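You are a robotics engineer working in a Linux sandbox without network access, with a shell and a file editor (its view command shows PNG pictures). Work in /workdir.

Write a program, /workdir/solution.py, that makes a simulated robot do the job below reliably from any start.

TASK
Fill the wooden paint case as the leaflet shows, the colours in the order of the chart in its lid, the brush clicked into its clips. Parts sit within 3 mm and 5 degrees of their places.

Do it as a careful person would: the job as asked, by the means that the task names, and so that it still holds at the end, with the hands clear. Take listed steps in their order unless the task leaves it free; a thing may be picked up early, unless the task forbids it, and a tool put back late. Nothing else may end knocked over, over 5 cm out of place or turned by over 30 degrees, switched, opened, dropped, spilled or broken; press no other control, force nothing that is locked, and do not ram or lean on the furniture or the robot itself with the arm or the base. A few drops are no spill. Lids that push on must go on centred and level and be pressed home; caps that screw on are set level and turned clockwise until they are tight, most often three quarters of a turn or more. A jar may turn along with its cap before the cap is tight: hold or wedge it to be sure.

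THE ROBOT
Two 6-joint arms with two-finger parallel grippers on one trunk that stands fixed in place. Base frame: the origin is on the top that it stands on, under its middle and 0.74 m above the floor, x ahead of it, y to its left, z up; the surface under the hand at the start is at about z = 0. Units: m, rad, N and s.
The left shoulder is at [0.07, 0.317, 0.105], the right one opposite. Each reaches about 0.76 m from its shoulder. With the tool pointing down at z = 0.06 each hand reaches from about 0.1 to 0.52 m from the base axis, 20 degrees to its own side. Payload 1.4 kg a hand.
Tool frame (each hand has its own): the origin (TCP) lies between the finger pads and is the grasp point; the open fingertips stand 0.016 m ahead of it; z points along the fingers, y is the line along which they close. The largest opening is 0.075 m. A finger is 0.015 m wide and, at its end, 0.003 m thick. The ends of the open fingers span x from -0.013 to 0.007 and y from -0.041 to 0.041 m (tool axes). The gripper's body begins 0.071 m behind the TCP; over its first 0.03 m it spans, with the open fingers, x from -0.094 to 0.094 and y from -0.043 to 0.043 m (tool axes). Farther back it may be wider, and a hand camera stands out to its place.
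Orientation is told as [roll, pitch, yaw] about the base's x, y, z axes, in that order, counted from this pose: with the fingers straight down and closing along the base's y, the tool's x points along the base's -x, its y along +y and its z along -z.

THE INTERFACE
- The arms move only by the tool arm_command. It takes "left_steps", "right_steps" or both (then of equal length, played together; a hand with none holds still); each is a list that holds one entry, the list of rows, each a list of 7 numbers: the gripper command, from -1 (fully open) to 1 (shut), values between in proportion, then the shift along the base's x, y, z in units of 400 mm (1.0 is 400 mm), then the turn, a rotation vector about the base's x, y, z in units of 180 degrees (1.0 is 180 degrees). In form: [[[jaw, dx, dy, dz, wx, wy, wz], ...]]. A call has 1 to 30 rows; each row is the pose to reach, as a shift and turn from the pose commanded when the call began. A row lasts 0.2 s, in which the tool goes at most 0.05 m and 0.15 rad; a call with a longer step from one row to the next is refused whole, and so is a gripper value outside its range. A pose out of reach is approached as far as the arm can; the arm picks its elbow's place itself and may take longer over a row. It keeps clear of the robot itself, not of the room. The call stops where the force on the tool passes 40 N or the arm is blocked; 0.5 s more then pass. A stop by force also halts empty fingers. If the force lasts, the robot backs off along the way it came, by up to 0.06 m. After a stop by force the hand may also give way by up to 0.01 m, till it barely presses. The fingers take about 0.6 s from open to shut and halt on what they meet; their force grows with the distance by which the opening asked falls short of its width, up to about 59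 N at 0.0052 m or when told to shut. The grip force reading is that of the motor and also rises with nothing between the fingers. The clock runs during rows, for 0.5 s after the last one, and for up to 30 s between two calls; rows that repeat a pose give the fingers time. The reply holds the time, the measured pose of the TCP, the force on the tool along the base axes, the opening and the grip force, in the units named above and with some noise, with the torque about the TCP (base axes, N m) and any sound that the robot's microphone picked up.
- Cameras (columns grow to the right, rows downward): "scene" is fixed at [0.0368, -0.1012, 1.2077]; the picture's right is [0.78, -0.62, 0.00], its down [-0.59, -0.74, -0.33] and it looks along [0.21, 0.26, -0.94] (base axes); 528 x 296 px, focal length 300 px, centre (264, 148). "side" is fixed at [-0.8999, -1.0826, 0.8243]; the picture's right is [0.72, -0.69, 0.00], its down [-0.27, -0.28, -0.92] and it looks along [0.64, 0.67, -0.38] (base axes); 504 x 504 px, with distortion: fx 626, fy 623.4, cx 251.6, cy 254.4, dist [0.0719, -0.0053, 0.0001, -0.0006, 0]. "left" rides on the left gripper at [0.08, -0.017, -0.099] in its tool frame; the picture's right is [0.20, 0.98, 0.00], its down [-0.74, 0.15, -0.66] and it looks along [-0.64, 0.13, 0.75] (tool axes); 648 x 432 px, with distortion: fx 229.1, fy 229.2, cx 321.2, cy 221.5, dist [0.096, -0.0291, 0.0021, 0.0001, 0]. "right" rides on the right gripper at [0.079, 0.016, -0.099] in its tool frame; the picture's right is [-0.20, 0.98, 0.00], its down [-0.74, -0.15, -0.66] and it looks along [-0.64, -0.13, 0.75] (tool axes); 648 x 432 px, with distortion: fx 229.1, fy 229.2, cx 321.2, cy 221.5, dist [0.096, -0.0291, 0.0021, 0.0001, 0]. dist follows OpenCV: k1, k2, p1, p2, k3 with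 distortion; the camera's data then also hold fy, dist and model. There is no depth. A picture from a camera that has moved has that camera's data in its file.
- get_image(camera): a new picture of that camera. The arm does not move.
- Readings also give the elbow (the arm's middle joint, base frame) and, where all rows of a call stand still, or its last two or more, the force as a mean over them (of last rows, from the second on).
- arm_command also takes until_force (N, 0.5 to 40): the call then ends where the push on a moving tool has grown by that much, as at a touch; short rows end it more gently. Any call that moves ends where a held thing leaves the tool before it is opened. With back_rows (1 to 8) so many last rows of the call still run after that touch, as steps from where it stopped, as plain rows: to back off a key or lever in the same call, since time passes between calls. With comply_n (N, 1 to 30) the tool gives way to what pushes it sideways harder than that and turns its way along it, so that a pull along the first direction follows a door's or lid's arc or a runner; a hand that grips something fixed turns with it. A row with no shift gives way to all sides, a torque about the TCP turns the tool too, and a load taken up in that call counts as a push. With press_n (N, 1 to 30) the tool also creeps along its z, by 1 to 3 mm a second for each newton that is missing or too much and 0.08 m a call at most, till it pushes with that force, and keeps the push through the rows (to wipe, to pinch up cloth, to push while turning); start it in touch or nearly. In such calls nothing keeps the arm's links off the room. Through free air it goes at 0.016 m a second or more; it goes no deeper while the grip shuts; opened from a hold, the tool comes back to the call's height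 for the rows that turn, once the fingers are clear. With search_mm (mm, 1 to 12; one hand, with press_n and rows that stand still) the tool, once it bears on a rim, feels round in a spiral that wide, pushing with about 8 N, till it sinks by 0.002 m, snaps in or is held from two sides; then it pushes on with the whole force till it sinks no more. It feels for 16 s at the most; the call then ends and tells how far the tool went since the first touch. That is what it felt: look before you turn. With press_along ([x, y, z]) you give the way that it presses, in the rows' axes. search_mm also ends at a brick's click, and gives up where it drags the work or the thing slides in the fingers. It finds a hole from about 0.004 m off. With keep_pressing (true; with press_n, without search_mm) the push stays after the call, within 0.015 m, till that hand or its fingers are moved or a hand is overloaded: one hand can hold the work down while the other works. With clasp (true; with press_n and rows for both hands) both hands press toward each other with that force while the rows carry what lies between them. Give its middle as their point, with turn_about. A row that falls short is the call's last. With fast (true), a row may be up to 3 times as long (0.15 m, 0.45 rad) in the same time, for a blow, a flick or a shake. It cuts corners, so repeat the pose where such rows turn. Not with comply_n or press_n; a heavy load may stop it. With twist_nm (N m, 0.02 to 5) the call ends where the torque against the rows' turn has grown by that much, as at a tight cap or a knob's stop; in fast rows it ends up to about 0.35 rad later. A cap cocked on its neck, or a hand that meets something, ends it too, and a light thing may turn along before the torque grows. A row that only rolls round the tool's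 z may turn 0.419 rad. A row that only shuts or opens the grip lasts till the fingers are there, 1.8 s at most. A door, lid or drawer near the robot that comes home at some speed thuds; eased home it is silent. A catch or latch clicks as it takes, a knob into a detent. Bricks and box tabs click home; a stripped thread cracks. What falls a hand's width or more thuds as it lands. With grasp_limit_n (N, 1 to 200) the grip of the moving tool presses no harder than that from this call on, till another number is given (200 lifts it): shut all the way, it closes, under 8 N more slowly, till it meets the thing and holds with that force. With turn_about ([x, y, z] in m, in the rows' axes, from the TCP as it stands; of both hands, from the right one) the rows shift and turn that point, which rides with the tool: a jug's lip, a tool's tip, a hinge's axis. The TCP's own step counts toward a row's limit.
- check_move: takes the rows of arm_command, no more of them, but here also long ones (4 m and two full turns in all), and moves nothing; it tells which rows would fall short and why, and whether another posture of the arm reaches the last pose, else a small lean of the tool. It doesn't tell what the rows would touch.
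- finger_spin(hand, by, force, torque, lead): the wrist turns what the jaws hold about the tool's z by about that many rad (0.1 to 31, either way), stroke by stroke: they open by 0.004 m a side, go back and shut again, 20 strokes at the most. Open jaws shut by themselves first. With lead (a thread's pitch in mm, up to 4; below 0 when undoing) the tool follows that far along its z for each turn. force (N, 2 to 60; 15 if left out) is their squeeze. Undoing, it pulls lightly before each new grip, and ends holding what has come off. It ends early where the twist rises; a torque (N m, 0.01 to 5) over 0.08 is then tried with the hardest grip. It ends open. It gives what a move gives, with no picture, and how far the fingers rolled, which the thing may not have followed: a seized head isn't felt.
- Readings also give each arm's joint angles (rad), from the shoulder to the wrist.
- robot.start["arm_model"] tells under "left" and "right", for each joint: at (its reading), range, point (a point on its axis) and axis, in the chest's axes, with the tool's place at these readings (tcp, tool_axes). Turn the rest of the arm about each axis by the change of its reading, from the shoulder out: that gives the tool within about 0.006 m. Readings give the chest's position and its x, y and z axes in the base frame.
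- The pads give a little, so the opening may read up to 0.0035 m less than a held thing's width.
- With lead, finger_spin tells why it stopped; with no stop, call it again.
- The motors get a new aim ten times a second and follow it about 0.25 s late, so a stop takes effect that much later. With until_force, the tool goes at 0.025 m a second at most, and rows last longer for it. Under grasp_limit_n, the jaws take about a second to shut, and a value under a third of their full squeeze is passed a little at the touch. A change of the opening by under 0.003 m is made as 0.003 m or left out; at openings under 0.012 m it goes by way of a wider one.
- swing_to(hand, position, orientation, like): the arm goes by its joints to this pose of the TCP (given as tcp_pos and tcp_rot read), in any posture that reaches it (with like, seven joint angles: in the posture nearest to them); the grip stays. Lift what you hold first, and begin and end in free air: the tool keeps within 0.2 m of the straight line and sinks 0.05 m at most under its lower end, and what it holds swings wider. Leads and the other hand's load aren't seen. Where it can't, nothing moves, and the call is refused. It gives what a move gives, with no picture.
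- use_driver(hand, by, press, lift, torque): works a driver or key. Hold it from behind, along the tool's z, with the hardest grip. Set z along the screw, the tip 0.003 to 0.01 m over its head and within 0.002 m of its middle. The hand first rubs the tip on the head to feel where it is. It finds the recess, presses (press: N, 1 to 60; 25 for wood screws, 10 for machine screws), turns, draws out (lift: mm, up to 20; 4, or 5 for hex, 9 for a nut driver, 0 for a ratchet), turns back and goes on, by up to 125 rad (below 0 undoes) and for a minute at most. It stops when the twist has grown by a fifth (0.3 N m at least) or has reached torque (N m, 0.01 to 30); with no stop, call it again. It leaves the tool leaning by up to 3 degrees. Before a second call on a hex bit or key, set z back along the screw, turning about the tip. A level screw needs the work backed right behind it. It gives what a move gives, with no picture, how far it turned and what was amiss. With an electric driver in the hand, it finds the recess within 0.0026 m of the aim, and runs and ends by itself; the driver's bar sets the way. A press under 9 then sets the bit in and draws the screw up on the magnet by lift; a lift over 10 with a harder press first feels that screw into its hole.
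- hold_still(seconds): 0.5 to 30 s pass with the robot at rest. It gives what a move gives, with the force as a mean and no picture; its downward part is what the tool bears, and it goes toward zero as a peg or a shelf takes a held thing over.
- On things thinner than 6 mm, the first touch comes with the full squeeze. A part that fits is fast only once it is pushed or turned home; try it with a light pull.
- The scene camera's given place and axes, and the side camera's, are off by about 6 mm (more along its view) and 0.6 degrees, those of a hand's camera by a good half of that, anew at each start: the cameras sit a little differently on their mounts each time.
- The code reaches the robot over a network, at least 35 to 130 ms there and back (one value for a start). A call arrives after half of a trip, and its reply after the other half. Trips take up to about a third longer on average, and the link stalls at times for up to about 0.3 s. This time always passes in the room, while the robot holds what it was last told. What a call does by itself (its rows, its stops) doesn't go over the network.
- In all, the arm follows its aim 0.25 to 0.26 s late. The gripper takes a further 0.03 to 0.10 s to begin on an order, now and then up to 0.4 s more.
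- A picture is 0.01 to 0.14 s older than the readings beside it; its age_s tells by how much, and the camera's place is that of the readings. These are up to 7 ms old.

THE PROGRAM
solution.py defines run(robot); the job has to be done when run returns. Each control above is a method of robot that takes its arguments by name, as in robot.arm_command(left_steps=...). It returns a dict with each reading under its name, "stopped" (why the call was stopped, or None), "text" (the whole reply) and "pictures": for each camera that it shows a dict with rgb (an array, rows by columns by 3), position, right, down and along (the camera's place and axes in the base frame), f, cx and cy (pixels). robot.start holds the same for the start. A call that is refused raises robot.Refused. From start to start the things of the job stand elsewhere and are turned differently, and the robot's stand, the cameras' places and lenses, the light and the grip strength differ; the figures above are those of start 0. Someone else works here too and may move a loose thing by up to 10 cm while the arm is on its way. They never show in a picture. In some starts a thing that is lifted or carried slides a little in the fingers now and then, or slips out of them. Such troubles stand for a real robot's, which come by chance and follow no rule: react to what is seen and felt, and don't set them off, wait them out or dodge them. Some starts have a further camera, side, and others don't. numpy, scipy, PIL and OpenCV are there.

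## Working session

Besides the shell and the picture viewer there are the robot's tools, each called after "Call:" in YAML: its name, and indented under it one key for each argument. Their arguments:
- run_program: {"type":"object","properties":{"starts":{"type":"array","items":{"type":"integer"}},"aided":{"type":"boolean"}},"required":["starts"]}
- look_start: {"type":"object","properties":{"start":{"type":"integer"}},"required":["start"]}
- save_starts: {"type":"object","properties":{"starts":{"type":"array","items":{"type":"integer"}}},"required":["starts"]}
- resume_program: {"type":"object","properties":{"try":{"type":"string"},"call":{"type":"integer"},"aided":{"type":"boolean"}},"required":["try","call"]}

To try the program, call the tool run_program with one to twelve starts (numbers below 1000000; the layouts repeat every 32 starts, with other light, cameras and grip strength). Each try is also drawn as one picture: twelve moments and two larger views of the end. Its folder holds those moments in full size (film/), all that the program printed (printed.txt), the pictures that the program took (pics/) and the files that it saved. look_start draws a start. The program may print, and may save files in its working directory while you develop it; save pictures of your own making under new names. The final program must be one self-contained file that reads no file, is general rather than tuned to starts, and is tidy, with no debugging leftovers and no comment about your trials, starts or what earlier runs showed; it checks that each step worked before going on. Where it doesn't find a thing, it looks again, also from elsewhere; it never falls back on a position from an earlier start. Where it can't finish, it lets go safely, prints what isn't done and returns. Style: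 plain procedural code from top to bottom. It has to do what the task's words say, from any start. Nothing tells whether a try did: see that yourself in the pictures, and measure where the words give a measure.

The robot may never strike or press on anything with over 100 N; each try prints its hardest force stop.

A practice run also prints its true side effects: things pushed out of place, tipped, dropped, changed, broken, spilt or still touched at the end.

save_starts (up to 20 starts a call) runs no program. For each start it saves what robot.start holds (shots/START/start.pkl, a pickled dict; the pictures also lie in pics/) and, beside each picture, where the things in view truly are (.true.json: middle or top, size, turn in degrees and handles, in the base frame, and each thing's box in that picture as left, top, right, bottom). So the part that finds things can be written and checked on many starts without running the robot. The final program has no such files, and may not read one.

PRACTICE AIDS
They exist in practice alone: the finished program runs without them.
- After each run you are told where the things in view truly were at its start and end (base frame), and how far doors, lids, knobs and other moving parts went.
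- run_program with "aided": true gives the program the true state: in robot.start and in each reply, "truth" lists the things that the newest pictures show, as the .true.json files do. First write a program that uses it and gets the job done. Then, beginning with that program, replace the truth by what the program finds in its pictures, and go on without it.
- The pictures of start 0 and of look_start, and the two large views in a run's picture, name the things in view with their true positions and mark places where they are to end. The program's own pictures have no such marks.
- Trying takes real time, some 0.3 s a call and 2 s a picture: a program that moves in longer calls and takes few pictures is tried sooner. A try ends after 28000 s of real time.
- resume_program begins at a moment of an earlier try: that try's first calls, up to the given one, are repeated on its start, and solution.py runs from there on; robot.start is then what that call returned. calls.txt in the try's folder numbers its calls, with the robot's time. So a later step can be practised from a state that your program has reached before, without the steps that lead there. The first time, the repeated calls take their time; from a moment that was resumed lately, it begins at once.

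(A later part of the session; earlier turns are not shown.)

```bash
cd /workdir; ls; cat mk.sh; cat t9.py; cat dig.sh
```

```text
R.pkl
a2.py
base.py
cal1.py
cal2.py
coldata.pkl
coldata2.pkl
d19.py
dbg.py
dig.sh
e1.py
e2.py
e3.py
e4.py
e5.py
e_.py
ed.py
ends.py
f1.py
f2.py
fake.py
holds.pkl
kin.py
lib.py
m2.py
m3.py
m4.py
meas.py
mk.sh
mont.py
mv.py
p0.py
p1.py
p2.py
p3.py
p4.py
p5.py
pics
q0.py
q1.py
q2.py
q3.py
q4.py
q5.py
q6.py
q7.py
q8.py
r1.py
r2.py
r3.py
r4.py
r5.py
r6.py
r7.py
runs
s1.py
s10.py
s11.py
s12.py
s13.py
s14.py
s15.py
s2.py
s3.py
s4.py
s5.py
s6.py
s7.py
s8.py
s9.py
selfcol.pkl
shots
solution.py
src
src_019
src_020
start0
t1.py
t2.py
t3.py
t4.py
t5.py
t6.py
t7.py
t8.py
t9.py
u0.py
u1.py
u2.py
u3.py
u4.py
u5.py
u6.py
u7.py
u8.py
v
v1.py
v10.py
v11.py
v12.py
v2.py
v3.py
v4.py
v5.py
v6.py
v7.py
v8.py
v9.py
vis0.py
w1.py
w2.py
w3.py
w4.py
w5.py
#!/bin/bash
cd /workdir; cat src/[a-z]_*.py > lib.py; cat lib.py "$@" > solution.py; python3 -m pyflakes solution.py 2>/dev/null | head

PLAN={};DROPPED=set();DR=[None]
@wrap('set_up_arms')
def _(f,robot):
    DR[0]=R=np.random.default_rng(int(abs(robot.start['pictures']['scene']['position'][0])*1e4));CAP[0]=1300
    PLAN[list(CHART)[R.integers(4,14)]]='case';PLAN.update([[('second dipper','case'),('eraser','case'),('insert','table'),('brush','table'),('first dipper','case')][R.integers(5)]]);say('PLAN',PLAN);f(robot)
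@wrap('put_in')
def _(f,arm):
    t=arm.held;R=DR[0]
    if t.name in PLAN and t.name not in DROPPED and np.isfinite(held_costs(arm,seat_paths(t))).any():
        DROPPED.add(t.name)
        base=tool_now(arm) if PLAN[t.name]=='table' else seat_paths(t)[held_costs(arm,seat_paths(t)).argmin(),ABOVE]@inv(t.in_hand)
        T=shift(*R.normal(size=(2,300))*.02,R.uniform(.0,.04,300))@base@spin(1,R.uniform(-.3,.3,300))
        q=readings_for(arm,T);ok=(room_for(arm)(q)>.008)
        if ok.any():
            travel(arm,q[ok][0]);say('DROP',t.name,CALLS[0],f1((tool_now(arm)@t.in_hand)[:3,3]*1e3));set_jaws(arm,arm.width+.015);arm.width=0
            raise Trouble('dropped on purpose')
    return f(arm)
#!/bin/bash
# ./dig.sh RUN starts... : the unusual lines of the logs
r=$1; shift
for s in "$@"; do f=runs/${r}_start$s/log.txt; echo "== $s: $(grep -c ' IN ' $f) ins, $(grep -c MISSED $f) missed, $(grep -c SLID\  $f) slid, $(grep -c 'via spot' $f) via; $(tail -1 $f)"
grep -E "PRINT|!!|LOST|SLIDE|slid |CRASH|CAP|NO WAY|CLICK|FALLEN|seat [a-z ]+ False|missing \['" $f | grep -v "heard: snap" | sed -E 's/^ +//; s/ TRUE.*//' | cut -c1-${W:-110} | head -${N:-14}; done
```

```bash
cd /workdir; ./mk.sh dbg.py t9.py; wc -l solution.py; python3 -c "import ast;ast.parse(open('solution.py').read())"; cp -r src src_021; ls runs | tail -5; df -h . | tail -1; free -g
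```

```text
2338 solution.py
020_start49
020_start50
020_start52
020_start53
020_start55
/dev/vda        252G  7.9G   74G  10% /
               total        used        free      shared  buff/cache   available
Mem:               3           0           3           0           0           3
Swap:              0           0           0
```

Call:
run_program:
  starts: [56,57,58,59,60,61,62,63,36,51,54,45]
  aided: true

```text
start 56: the program ran to its end; ended at 2577 s after 892 calls; force stops 0; side effects: none; picture: runs/021_start56/film.png
truly, at the start (base frame, m): wooden paint case middle [0.433, 0.256, 0.013], turned -63.0 degrees; white pan insert middle [0.259, -0.175, 0.016], turned -71.0 degrees; yellow paint pan middle [0.361, 0.576, 0.008], turned -51.0 degrees; orange paint pan middle [0.22, 0.238, 0.008], turned -151.0 degrees; red paint pan middle [0.188, 0.359, 0.008], turned 85.0 degrees; pink paint pan middle [0.63, 0.163, 0.008], turned -163.0 degrees; purple paint pan middle [0.129, 0.077, 0.008], turned 130.0 degrees; blue paint pan middle [0.537, 0.484, 0.008], turned 13.0 degrees; teal paint pan middle [0.635, 0.478, 0.008], turned -48.0 degrees; green paint pan middle [0.438, -0.017, 0.008], turned 121.0 degrees; gold paint pan middle [0.606, 0.352, 0.008], turned -155.0 degrees; beige paint pan middle [0.437, 0.629, 0.008], turned -49.0 degrees; brown paint pan middle [0.267, 0.031, 0.008], turned -140.0 degrees; grey paint pan middle [0.52, 0.423, 0.008], turned -123.0 degrees; black paint pan middle [0.759, 0.471, 0.008], turned -108.0 degrees; white paint pan middle [0.335, 0.062, 0.008], turned 89.0 degrees
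truly, at the end (base frame, m): wooden paint case middle [0.401, 0.275, 0.013], turned -63.0 degrees; white pan insert middle [0.388, 0.304, 0.023], turned 117.0 degrees; yellow paint pan middle [0.381, 0.402, 0.018], turned -63.0 degrees; orange paint pan middle [0.395, 0.375, 0.018], turned -63.0 degrees; red paint pan middle [0.408, 0.348, 0.018], turned -63.0 degrees; pink paint pan middle [0.421, 0.32, 0.018], turned 117.0 degrees; purple paint pan middle [0.435, 0.294, 0.018], turned 117.0 degrees; blue paint pan middle [0.449, 0.268, 0.018], turned -63.0 degrees; teal paint pan middle [0.462, 0.24, 0.018], turned -63.0 degrees; green paint pan middle [0.313, 0.367, 0.018], turned 117.0 degrees; gold paint pan middle [0.327, 0.341, 0.018], turned 117.0 degrees; beige paint pan middle [0.34, 0.313, 0.018], turned -63.0 degrees; brown paint pan middle [0.354, 0.286, 0.018], turned 117.0 degrees; grey paint pan middle [0.367, 0.259, 0.018], turned 117.0 degrees; black paint pan middle [0.759, 0.471, 0.008], turned -108.0 degrees; white paint pan middle [0.395, 0.206, 0.018], turned 117.0 degrees

start 57: the program ran to its end; ended at 1648 s after 815 calls; force stops 0; side effects: none; picture: runs/021_start57/film.png
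truly, at the start (base frame, m): wooden paint case middle [0.273, 0.058, 0.013], turned -88.0 degrees; white pan insert middle [0.414, -0.346, 0.016], turned 85.0 degrees; yellow paint pan middle [0.076, 0.443, 0.008], turned 145.0 degrees; orange paint pan middle [0.322, -0.196, 0.008], turned -19.0 degrees; red paint pan middle [0.543, 0.085, 0.008], turned -147.0 degrees; pink paint pan middle [0.249, -0.169, 0.008], turned 90.0 degrees; purple paint pan middle [0.29, -0.425, 0.008], turned -162.0 degrees; blue paint pan middle [0.346, 0.273, 0.008], turned 148.0 degrees; teal paint pan middle [0.432, 0.073, 0.008], turned 83.0 degrees; green paint pan middle [0.26, -0.35, 0.008], turned 123.0 degrees; gold paint pan middle [0.221, 0.413, 0.008], turned -132.0 degrees; beige paint pan middle [0.123, 0.002, 0.008], turned -161.0 degrees; brown paint pan middle [0.401, -0.118, 0.008], turned -25.0 degrees; grey paint pan middle [0.137, 0.225, 0.008], turned -35.0 degrees; black paint pan middle [0.309, 0.478, 0.008], turned 175.0 degrees; white paint pan middle [0.559, -0.231, 0.008], turned 30.0 degrees
truly, at the end (base frame, m): wooden paint case middle [0.273, 0.057, 0.013], turned -89.0 degrees; white pan insert middle [0.272, 0.089, 0.023], turned 91.0 degrees; yellow paint pan middle [0.308, 0.18, 0.018], turned 91.0 degrees; orange paint pan middle [0.308, 0.15, 0.018], turned 91.0 degrees; red paint pan middle [0.309, 0.12, 0.018], turned -88.0 degrees; pink paint pan middle [0.31, 0.09, 0.018], turned 91.0 degrees; purple paint pan middle [0.31, 0.06, 0.018], turned -89.0 degrees; blue paint pan middle [0.311, 0.03, 0.018], turned 91.0 degrees; teal paint pan middle [0.312, 0.0, 0.018], turned -89.0 degrees; green paint pan middle [0.232, 0.178, 0.018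], turned -89.0 degrees; gold paint pan middle [0.233, 0.148, 0.018], turned 91.0 degrees; beige paint pan middle [0.233, 0.118, 0.018], turned 91.0 degrees; brown paint pan middle [0.234, 0.088, 0.018], turned 91.0 degrees; grey paint pan middle [0.234, 0.058, 0.018], turned -89.0 degrees; black paint pan middle [0.236, 0.029, 0.018], turned 91.0 degrees; white paint pan middle [0.236, -0.001, 0.018], turned 91.0 degrees

start 58: the program ran to its end; ended at 2057 s after 905 calls; force stops 0; side effects: none; picture: runs/021_start58/film.png
truly, at the start (base frame, m): wooden paint case middle [0.49, 0.249, 0.013], turned -155.0 degrees; white pan insert middle [0.478, -0.093, 0.016], turned -117.0 degrees; yellow paint pan middle [0.139, 0.656, 0.008], turned 33.0 degrees; orange paint pan middle [0.212, 0.169, 0.008], turned -40.0 degrees; red paint pan middle [0.122, 0.005, 0.008], turned -125.0 degrees; pink paint pan middle [0.441, 0.446, 0.008], turned -84.0 degrees; purple paint pan middle [0.067, 0.089, 0.008], turned -80.0 degrees; blue paint pan middle [0.245, 0.778, 0.008], turned -80.0 degrees; teal paint pan middle [0.272, 0.291, 0.008], turned -18.0 degrees; green paint pan middle [0.259, -0.114, 0.008], turned 162.0 degrees; gold paint pan middle [0.054, 0.439, 0.008], turned 106.0 degrees; beige paint pan middle [0.089, 0.521, 0.008], turned -140.0 degrees; brown paint pan middle [0.121, -0.153, 0.008], turned 113.0 degrees; grey paint pan middle [0.256, 0.532, 0.008], turned -54.0 degrees; black paint pan middle [0.188, 0.416, 0.008], turned -180.0 degrees; white paint pan middle [0.196, 0.086, 0.008], turned 22.0 degrees
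truly, at the end (base frame, m): wooden paint case middle [0.524, 0.265, 0.013], turned -156.0 degrees; white pan insert middle [0.553, 0.278, 0.023], turned -156.0 degrees; yellow paint pan middle [0.651, 0.281, 0.018], turned 24.0 degrees; orange paint pan middle [0.623, 0.268, 0.018], turned -156.0 degrees; red paint pan middle [0.596, 0.256, 0.018], turned 24.0 degrees; pink paint pan middle [0.569, 0.243, 0.018], turned -156.0 degrees; purple paint pan middle [0.541, 0.231, 0.018], turned 24.0 degrees; blue paint pan middle [0.514, 0.219, 0.018], turned -156.0 degrees; teal paint pan middle [0.486, 0.207, 0.018], turned 24.0 degrees; green paint pan middle [0.619, 0.35, 0.018], turned 24.0 degrees; gold paint pan middle [0.592, 0.338, 0.018], turned 24.0 degrees; beige paint pan middle [0.565, 0.325, 0.018], turned -156.0 degrees; brown paint pan middle [0.537, 0.313, 0.018], turned -156.0 degrees; grey paint pan middle [0.51, 0.301, 0.018], turned 24.0 degrees; black paint pan middle [0.483, 0.289, 0.018], turned -156.0 degrees; white paint pan middle [0.455, 0.276, 0.018], turned 24.0 degrees

start 59: the program ran to its end; ended at 1471 s after 751 calls; force stops 0; side effects: none; picture: runs/021_start59/film.png
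truly, at the start (base frame, m): wooden paint case middle [0.541, 0.203, 0.013], turned -10.0 degrees; white pan insert middle [0.604, -0.14, 0.016], turned -33.0 degrees; yellow paint pan middle [0.337, 0.412, 0.008], turned -88.0 degrees; orange paint pan middle [0.363, 0.057, 0.008], turned 92.0 degrees; red paint pan middle [0.346, -0.115, 0.008], turned -161.0 degrees; pink paint pan middle [0.408, 0.54, 0.008], turned -128.0 degrees; purple paint pan middle [0.059, -0.106, 0.008], turned -71.0 degrees; blue paint pan middle [0.195, 0.411, 0.008], turned -167.0 degrees; teal paint pan middle [0.259, 0.155, 0.008], turned -120.0 degrees; green paint pan middle [0.134, -0.117, 0.008], turned 12.0 degrees; gold paint pan middle [0.217, 0.087, 0.008], turned 122.0 degrees; beige paint pan middle [0.156, 0.344, 0.008], turned -97.0 degrees; brown paint pan middle [0.237, -0.091, 0.008], turned -127.0 degrees; grey paint pan middle [0.245, 0.282, 0.008], turned -161.0 degrees; black paint pan middle [0.25, 0.404, 0.008], turned 130.0 degrees; white paint pan middle [0.318, 0.001, 0.008], turned -145.0 degrees
truly, at the end (base frame, m): wooden paint case middle [0.541, 0.203, 0.013], turned -10.0 degrees; white pan insert middle [0.509, 0.209, 0.023], turned -10.0 degrees; yellow paint pan middle [0.427, 0.262, 0.018], turned 170.0 degrees; orange paint pan middle [0.457, 0.257, 0.018], turned 170.0 degrees; red paint pan middle [0.486, 0.252, 0.018], turned 170.0 degrees; pink paint pan middle [0.516, 0.247, 0.018], turned 170.0 degrees; purple paint pan middle [0.546, 0.241, 0.018], turned -10.0 degrees; blue paint pan middle [0.575, 0.237, 0.018], turned 170.0 degrees; teal paint pan middle [0.604, 0.232, 0.018], turned 170.0 degrees; green paint pan middle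 [0.414, 0.187, 0.018], turned -11.0 degrees; gold paint pan middle [0.444, 0.182, 0.018], turned 169.0 degrees; beige paint pan middle [0.473, 0.177, 0.018], turned 170.0 degrees; brown paint pan middle [0.503, 0.172, 0.018], turned -10.0 degrees; grey paint pan middle [0.533, 0.167, 0.018], turned 170.0 degrees; black paint pan middle [0.562, 0.162, 0.018], turned 170.0 degrees; white paint pan middle [0.591, 0.156, 0.018], turned 170.0 degrees

start 60: the program ran to its end; ended at 1771 s after 791 calls; force stops 0; side effects: none; picture: runs/021_start60/film.png
truly, at the start (base frame, m): wooden paint case middle [0.318, 0.005, 0.013], turned -93.0 degrees; white pan insert middle [0.502, -0.324, 0.016], turned -127.0 degrees; yellow paint pan middle [0.368, 0.409, 0.008], turned 169.0 degrees; orange paint pan middle [0.167, 0.031, 0.008], turned -167.0 degrees; red paint pan middle [0.089, -0.028, 0.008], turned -7.0 degrees; pink paint pan middle [0.201, 0.175, 0.008], turned -157.0 degrees; purple paint pan middle [0.233, -0.261, 0.008], turned 6.0 degrees; blue paint pan middle [0.127, 0.415, 0.008], turned 177.0 degrees; teal paint pan middle [0.164, 0.242, 0.008], turned -170.0 degrees; green paint pan middle [0.533, -0.005, 0.008], turned -1.0 degrees; gold paint pan middle [0.397, 0.189, 0.008], turned 98.0 degrees; beige paint pan middle [0.537, 0.218, 0.008], turned 30.0 degrees; brown paint pan middle [0.158, -0.423, 0.008], turned -141.0 degrees; grey paint pan middle [0.334, 0.23, 0.008], turned 98.0 degrees; black paint pan middle [0.349, 0.326, 0.008], turned -95.0 degrees; white paint pan middle [0.236, -0.395, 0.008], turned 88.0 degrees
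truly, at the end (base frame, m): wooden paint case middle [0.318, 0.004, 0.013], turned -93.0 degrees; white pan insert middle [0.32, 0.036, 0.023], turned -92.0 degrees; yellow paint pan middle [0.361, 0.124, 0.018], turned 88.0 degrees; orange paint pan middle [0.36, 0.095, 0.018], turned -92.0 degrees; red paint pan middle [0.359, 0.064, 0.018], turned -92.0 degrees; pink paint pan middle [0.358, 0.034, 0.018], turned 88.0 degrees; purple paint pan middle [0.357, 0.004, 0.018], turned 87.0 degrees; blue paint pan middle [0.355, -0.026, 0.018], turned 87.0 degrees; teal paint pan middle [0.354, -0.056, 0.018], turned 87.0 degrees; green paint pan middle [0.286, 0.128, 0.018], turned -92.0 degrees; gold paint pan middle [0.285, 0.098, 0.018], turned -92.0 degrees; beige paint pan middle [0.283, 0.067, 0.018], turned 88.0 degrees; brown paint pan middle [0.282, 0.038, 0.018], turned -92.0 degrees; grey paint pan middle [0.281, 0.007, 0.018], turned -92.0 degrees; black paint pan middle [0.28, -0.022, 0.018], turned -92.0 degrees; white paint pan middle [0.278, -0.053, 0.018], turned -92.0 degrees

start 61: the program ran to its end; ended at 2909 s after 1301 calls; force stops 0; side effects: none; picture: runs/021_start61/film.png
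truly, at the start (base frame, m): wooden paint case middle [0.224, 0.099, 0.013], turned 81.0 degrees; white pan insert middle [0.615, -0.266, 0.016], turned 83.0 degrees; yellow paint pan middle [0.309, 0.485, 0.008], turned 149.0 degrees; orange paint pan middle [0.309, -0.301, 0.008], turned -180.0 degrees; red paint pan middle [0.402, -0.007, 0.008], turned -131.0 degrees; pink paint pan middle [0.262, 0.374, 0.008], turned 5.0 degrees; purple paint pan middle [0.395, -0.258, 0.008], turned -24.0 degrees; blue paint pan middle [0.409, 0.076, 0.008], turned 160.0 degrees; teal paint pan middle [0.591, -0.016, 0.008], turned -24.0 degrees; green paint pan middle [0.187, -0.157, 0.008], turned 166.0 degrees; gold paint pan middle [0.367, 0.165, 0.008], turned -139.0 degrees; beige paint pan middle [0.513, 0.165, 0.008], turned -139.0 degrees; brown paint pan middle [0.387, -0.096, 0.008], turned -31.0 degrees; grey paint pan middle [0.174, 0.311, 0.008], turned 179.0 degrees; black paint pan middle [0.43, 0.221, 0.008], turned -99.0 degrees; white paint pan middle [0.524, -0.098, 0.008], turned 111.0 degrees
truly, at the end (base frame, m): wooden paint case middle [0.225, 0.099, 0.013], turned 81.0 degrees; white pan insert middle [0.221, 0.068, 0.023], turned -99.0 degrees; yellow paint pan middle [0.169, -0.015, 0.018], turned 81.0 degrees; orange paint pan middle [0.174, 0.015, 0.018], turned -99.0 degrees; red paint pan middle [0.179, 0.044, 0.018], turned -99.0 degrees; pink paint pan middle [0.183, 0.074, 0.018], turned -99.0 degrees; purple paint pan middle [0.187, 0.103, 0.018], turned 82.0 degrees; blue paint pan middle [0.192, 0.133, 0.018], turned -99.0 degrees; teal paint pan middle [0.197, 0.163, 0.018], turned -99.0 degrees; green paint pan middle [0.245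, -0.026, 0.018], turned -99.0 degrees; gold paint pan middle [0.25, 0.003, 0.018], turned 81.0 degrees; beige paint pan middle [0.254, 0.033, 0.018], turned -99.0 degrees; brown paint pan middle [0.259, 0.062, 0.018], turned 81.0 degrees; grey paint pan middle [0.233, 0.08, 0.028], turned -1.0 degrees; black paint pan middle [0.267, 0.121, 0.018], turned -99.0 degrees; white paint pan middle [0.272, 0.152, 0.018], turned -99.0 degrees

start 62: the program ran to its end; ended at 1324 s after 686 calls; force stops 0; side effects: none; picture: runs/021_start62/film.png
truly, at the start (base frame, m): wooden paint case middle [0.507, 0.171, 0.013], turned -35.0 degrees; white pan insert middle [0.578, -0.166, 0.016], turned -70.0 degrees; yellow paint pan middle [0.256, 0.383, 0.008], turned 38.0 degrees; orange paint pan middle [0.361, -0.127, 0.008], turned -158.0 degrees; red paint pan middle [0.269, 0.057, 0.008], turned -63.0 degrees; pink paint pan middle [0.24, 0.199, 0.008], turned 64.0 degrees; purple paint pan middle [0.077, 0.108, 0.008], turned -152.0 degrees; blue paint pan middle [0.417, 0.457, 0.008], turned 163.0 degrees; teal paint pan middle [0.115, 0.55, 0.008], turned -66.0 degrees; green paint pan middle [0.376, -0.067, 0.008], turned -115.0 degrees; gold paint pan middle [0.202, 0.147, 0.008], turned -72.0 degrees; beige paint pan middle [0.1, 0.454, 0.008], turned 160.0 degrees; brown paint pan middle [0.113, -0.137, 0.008], turned 131.0 degrees; grey paint pan middle [0.366, 0.488, 0.008], turned -3.0 degrees; black paint pan middle [0.218, 0.559, 0.008], turned 87.0 degrees; white paint pan middle [0.2, 0.037, 0.008], turned 22.0 degrees
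truly, at the end (base frame, m): wooden paint case middle [0.506, 0.17, 0.013], turned -34.0 degrees; white pan insert middle [0.479, 0.188, 0.023], turned -35.0 degrees; yellow paint pan middle [0.427, 0.271, 0.018], turned -34.0 degrees; orange paint pan middle [0.451, 0.253, 0.018], turned -35.0 degrees; red paint pan middle [0.476, 0.237, 0.018], turned -35.0 degrees; pink paint pan middle [0.501, 0.22, 0.018], turned -35.0 degrees; purple paint pan middle [0.526, 0.203, 0.018], turned -35.0 degrees; blue paint pan middle [0.551, 0.186, 0.018], turned 145.0 degrees; teal paint pan middle [0.575, 0.169, 0.018], turned 145.0 degrees; green paint pan middle [0.384, 0.208, 0.018], turned 145.0 degrees; gold paint pan middle [0.409, 0.191, 0.018], turned -35.0 degrees; beige paint pan middle [0.433, 0.175, 0.018], turned 145.0 degrees; brown paint pan middle [0.458, 0.157, 0.018], turned -34.0 degrees; grey paint pan middle [0.483, 0.14, 0.018], turned -35.0 degrees; black paint pan middle [0.507, 0.123, 0.018], turned -34.0 degrees; white paint pan middle [0.532, 0.106, 0.018], turned -34.0 degrees

start 63: the program ran to its end; ended at 1755 s after 811 calls; force stops 0; side effects: none; picture: runs/021_start63/film.png
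truly, at the start (base frame, m): wooden paint case middle [0.356, -0.055, 0.013], turned -97.0 degrees; white pan insert middle [0.502, -0.345, 0.016], turned -89.0 degrees; yellow paint pan middle [0.276, 0.198, 0.008], turned 94.0 degrees; orange paint pan middle [0.102, -0.084, 0.008], turned -21.0 degrees; red paint pan middle [0.244, -0.333, 0.008], turned 170.0 degrees; pink paint pan middle [0.316, 0.436, 0.008], turned 100.0 degrees; purple paint pan middle [0.196, -0.427, 0.008], turned 79.0 degrees; blue paint pan middle [0.556, 0.082, 0.008], turned -145.0 degrees; teal paint pan middle [0.261, 0.261, 0.008], turned 96.0 degrees; green paint pan middle [0.222, -0.232, 0.008], turned 10.0 degrees; gold paint pan middle [0.195, 0.236, 0.008], turned 104.0 degrees; beige paint pan middle [0.16, -0.007, 0.008], turned 76.0 degrees; brown paint pan middle [0.518, -0.093, 0.008], turned 90.0 degrees; grey paint pan middle [0.279, 0.387, 0.008], turned 109.0 degrees; black paint pan middle [0.488, 0.399, 0.008], turned -134.0 degrees; white paint pan middle [0.305, -0.349, 0.008], turned -84.0 degrees
truly, at the end (base frame, m): wooden paint case middle [0.324, -0.049, 0.013], turned -93.0 degrees; white pan insert middle [0.325, -0.016, 0.023], turned -93.0 degrees; yellow paint pan middle [0.368, 0.071, 0.018], turned -93.0 degrees; orange paint pan middle [0.367, 0.042, 0.018], turned -93.0 degrees; red paint pan middle [0.365, 0.012, 0.018], turned -93.0 degrees; pink paint pan middle [0.363, -0.019, 0.018], turned -93.0 degrees; purple paint pan middle [0.362, -0.048, 0.018], turned -93.0 degrees; blue paint pan middle [0.36, -0.079, 0.018], turned -93.0 degrees; teal paint pan middle [0.359, -0.109, 0.018], turned 87.0 degrees; green paint pan middle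 [0.292, 0.076, 0.018], turned 87.0 degrees; gold paint pan middle [0.29, 0.046, 0.018], turned 87.0 degrees; beige paint pan middle [0.289, 0.016, 0.018], turned 87.0 degrees; brown paint pan middle [0.287, -0.015, 0.018], turned -93.0 degrees; grey paint pan middle [0.286, -0.045, 0.018], turned -93.0 degrees; black paint pan middle [0.285, -0.075, 0.018], turned 87.0 degrees; white paint pan middle [0.283, -0.104, 0.018], turned -92.0 degrees

start 36: the program ran to its end; ended at 1724 s after 720 calls; force stops 0; side effects: none; picture: runs/021_start36/film.png
truly, at the start (base frame, m): wooden paint case middle [0.404, -0.006, 0.013], turned -171.0 degrees; white pan insert middle [0.575, -0.363, 0.016], turned -89.0 degrees; yellow paint pan middle [0.406, 0.155, 0.008], turned -95.0 degrees; orange paint pan middle [0.259, -0.447, 0.008], turned 81.0 degrees; red paint pan middle [0.272, -0.539, 0.008], turned -4.0 degrees; pink paint pan middle [0.079, 0.167, 0.008], turned -120.0 degrees; purple paint pan middle [0.285, -0.241, 0.008], turned -63.0 degrees; blue paint pan middle [0.49, 0.376, 0.008], turned -179.0 degrees; teal paint pan middle [0.325, 0.302, 0.008], turned -26.0 degrees; green paint pan middle [0.206, -0.34, 0.008], turned 107.0 degrees; gold paint pan middle [0.37, 0.375, 0.008], turned -146.0 degrees; beige paint pan middle [0.207, 0.085, 0.008], turned 146.0 degrees; brown paint pan middle [0.338, -0.179, 0.008], turned -78.0 degrees; grey paint pan middle [0.269, 0.355, 0.008], turned -134.0 degrees; black paint pan middle [0.377, 0.228, 0.008], turned -159.0 degrees; white paint pan middle [0.428, -0.491, 0.008], turned -13.0 degrees
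truly, at the end (base frame, m): wooden paint case middle [0.404, -0.006, 0.013], turned -171.0 degrees; white pan insert middle [0.435, -0.001, 0.023], turned 9.0 degrees; yellow paint pan middle [0.53, -0.025, 0.018], turned -171.0 degrees; orange paint pan middle [0.501, -0.029, 0.018], turned -171.0 degrees; red paint pan middle [0.471, -0.034, 0.018], turned 10.0 degrees; pink paint pan middle [0.442, -0.039, 0.018], turned 9.0 degrees; purple paint pan middle [0.412, -0.044, 0.018], turned -171.0 degrees; blue paint pan middle [0.382, -0.049, 0.018], turned -171.0 degrees; teal paint pan middle [0.352, -0.053, 0.018], turned 9.0 degrees; green paint pan middle [0.518, 0.05, 0.018], turned 9.0 degrees; gold paint pan middle [0.489, 0.045, 0.018], turned -171.0 degrees; beige paint pan middle [0.459, 0.041, 0.018], turned -171.0 degrees; brown paint pan middle [0.43, 0.036, 0.018], turned -171.0 degrees; grey paint pan middle [0.4, 0.031, 0.018], turned -171.0 degrees; black paint pan middle [0.37, 0.027, 0.018], turned -171.0 degrees; white paint pan middle [0.341, 0.022, 0.018], turned 9.0 degrees

start 51: the program ran to its end; ended at 1283 s after 678 calls; force stops 0; side effects: none; picture: runs/021_start51/film.png
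truly, at the start (base frame, m): wooden paint case middle [0.534, 0.04, 0.013], turned -87.0 degrees; white pan insert middle [0.52, -0.289, 0.016], turned -68.0 degrees; yellow paint pan middle [0.295, 0.265, 0.008], turned -92.0 degrees; orange paint pan middle [0.369, -0.241, 0.008], turned 0.0 degrees; red paint pan middle [0.27, -0.247, 0.008], turned -149.0 degrees; pink paint pan middle [0.285, 0.044, 0.008], turned -71.0 degrees; purple paint pan middle [0.313, -0.093, 0.008], turned -110.0 degrees; blue paint pan middle [0.399, 0.063, 0.008], turned 104.0 degrees; teal paint pan middle [0.131, 0.051, 0.008], turned 88.0 degrees; green paint pan middle [0.187, -0.052, 0.008], turned -33.0 degrees; gold paint pan middle [0.182, 0.513, 0.008], turned -27.0 degrees; beige paint pan middle [0.289, 0.415, 0.008], turned 5.0 degrees; brown paint pan middle [0.377, -0.069, 0.008], turned -140.0 degrees; grey paint pan middle [0.369, 0.46, 0.008], turned 162.0 degrees; black paint pan middle [0.331, 0.168, 0.008], turned -73.0 degrees; white paint pan middle [0.239, 0.15, 0.008], turned -178.0 degrees
truly, at the end (base frame, m): wooden paint case middle [0.534, 0.04, 0.013], turned -87.0 degrees; white pan insert middle [0.531, 0.073, 0.023], turned -87.0 degrees; yellow paint pan middle [0.564, 0.164, 0.018], turned -87.0 degrees; orange paint pan middle [0.566, 0.135, 0.018], turned 93.0 degrees; red paint pan middle [0.568, 0.105, 0.018], turned -87.0 degrees; pink paint pan middle [0.57, 0.075, 0.018], turned -87.0 degrees; purple paint pan middle [0.571, 0.045, 0.018], turned -87.0 degrees; blue paint pan middle [0.573, 0.015, 0.018], turned 93.0 degrees; teal paint pan middle [0.575, -0.015, 0.018], turned 93.0 degrees; green paint pan middle [0.488, 0.16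, 0.018], turned 93.0 degrees; gold paint pan middle [0.49, 0.13, 0.018], turned -87.0 degrees; beige paint pan middle [0.492, 0.1, 0.018], turned -87.0 degrees; brown paint pan middle [0.494, 0.071, 0.018], turned 93.0 degrees; grey paint pan middle [0.495, 0.041, 0.018], turned 93.0 degrees; black paint pan middle [0.497, 0.01, 0.018], turned -87.0 degrees; white paint pan middle [0.498, -0.019, 0.018], turned 93.0 degrees

start 54: the program ran to its end; ended at 1389 s after 763 calls; force stops 0; side effects: none; picture: runs/021_start54/film.png
truly, at the start (base frame, m): wooden paint case middle [0.32, 0.05, 0.013], turned -90.0 degrees; white pan insert middle [0.581, -0.256, 0.016], turned 133.0 degrees; yellow paint pan middle [0.132, 0.171, 0.008], turned -73.0 degrees; orange paint pan middle [0.501, -0.082, 0.008], turned 107.0 degrees; red paint pan middle [0.102, -0.158, 0.008], turned -21.0 degrees; pink paint pan middle [0.533, 0.027, 0.008], turned 27.0 degrees; purple paint pan middle [0.2, -0.309, 0.008], turned -150.0 degrees; blue paint pan middle [0.237, 0.46, 0.008], turned 43.0 degrees; teal paint pan middle [0.387, 0.475, 0.008], turned 89.0 degrees; green paint pan middle [0.388, -0.185, 0.008], turned -95.0 degrees; gold paint pan middle [0.184, 0.101, 0.008], turned 150.0 degrees; beige paint pan middle [0.359, 0.371, 0.008], turned 138.0 degrees; brown paint pan middle [0.281, -0.445, 0.008], turned -118.0 degrees; grey paint pan middle [0.19, 0.317, 0.008], turned -102.0 degrees; black paint pan middle [0.212, 0.236, 0.008], turned 125.0 degrees; white paint pan middle [0.321, -0.181, 0.008], turned 48.0 degrees
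truly, at the end (base frame, m): wooden paint case middle [0.32, 0.05, 0.013], turned -90.0 degrees; white pan insert middle [0.32, 0.082, 0.023], turned 90.0 degrees; yellow paint pan middle [0.358, 0.173, 0.018], turned 90.0 degrees; orange paint pan middle [0.357, 0.143, 0.018], turned -90.0 degrees; red paint pan middle [0.358, 0.112, 0.018], turned -90.0 degrees; pink paint pan middle [0.358, 0.082, 0.018], turned 90.0 degrees; purple paint pan middle [0.359, 0.053, 0.018], turned -90.0 degrees; blue paint pan middle [0.351, 0.022, 0.022], turned -90.0 degrees; teal paint pan middle [0.359, -0.008, 0.018], turned -90.0 degrees; green paint pan middle [0.282, 0.172, 0.018], turned -90.0 degrees; gold paint pan middle [0.282, 0.142, 0.018], turned 90.0 degrees; beige paint pan middle [0.282, 0.112, 0.018], turned 90.0 degrees; brown paint pan middle [0.282, 0.082, 0.018], turned -90.0 degrees; grey paint pan middle [0.282, 0.052, 0.018], turned 90.0 degrees; black paint pan middle [0.283, 0.022, 0.018], turned 90.0 degrees; white paint pan middle [0.283, -0.008, 0.018], turned 90.0 degrees

start 45: the program ran to its end; ended at 2541 s after 1301 calls; force stops 0; side effects: pc eraser is still touched; picture: runs/021_start45/film.png
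truly, at the start (base frame, m): wooden paint case middle [0.557, -0.015, 0.013], turned 13.0 degrees; white pan insert middle [0.605, -0.267, 0.016], turned 151.0 degrees; yellow paint pan middle [0.326, 0.466, 0.008], turned -177.0 degrees; orange paint pan middle [0.296, -0.195, 0.008], turned 92.0 degrees; red paint pan middle [0.183, -0.226, 0.008], turned 166.0 degrees; pink paint pan middle [0.444, 0.41, 0.008], turned 57.0 degrees; purple paint pan middle [0.339, -0.102, 0.008], turned 159.0 degrees; blue paint pan middle [0.249, 0.052, 0.008], turned 7.0 degrees; teal paint pan middle [0.346, 0.272, 0.008], turned 123.0 degrees; green paint pan middle [0.244, -0.278, 0.008], turned -34.0 degrees; gold paint pan middle [0.118, 0.046, 0.008], turned 173.0 degrees; beige paint pan middle [0.204, 0.242, 0.008], turned -95.0 degrees; brown paint pan middle [0.231, -0.02, 0.008], turned 27.0 degrees; grey paint pan middle [0.341, 0.406, 0.008], turned -116.0 degrees; black paint pan middle [0.256, 0.34, 0.008], turned -148.0 degrees; white paint pan middle [0.432, -0.385, 0.008], turned 178.0 degrees
truly, at the end (base frame, m): wooden paint case middle [0.539, -0.083, 0.013], turned 16.0 degrees; white pan insert middle [0.509, -0.093, 0.023], turned -164.0 degrees; yellow paint pan middle [0.412, -0.08, 0.018], turned -164.0 degrees; orange paint pan middle [0.441, -0.072, 0.018], turned 16.0 degrees; red paint pan middle [0.469, -0.064, 0.018], turned 16.0 degrees; pink paint pan middle [0.499, -0.056, 0.018], turned 16.0 degrees; purple paint pan middle [0.528, -0.047, 0.018], turned -164.0 degrees; blue paint pan middle [0.557, -0.039, 0.018], turned 16.0 degrees; teal paint pan middle [0.585, -0.031, 0.018], turned -164.0 degrees; green paint pan middle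 [0.433, -0.153, 0.018], turned 16.0 degrees; gold paint pan middle [0.462, -0.145, 0.018], turned -164.0 degrees; beige paint pan middle [0.49, -0.137, 0.018], turned 16.0 degrees; brown paint pan middle [0.52, -0.129, 0.018], turned 16.0 degrees; grey paint pan middle [0.548, -0.121, 0.018], turned -164.0 degrees; black paint pan middle [0.577, -0.112, 0.018], turned -164.0 degrees; white paint pan middle [0.606, -0.104, 0.018], turned -164.0 degrees
```

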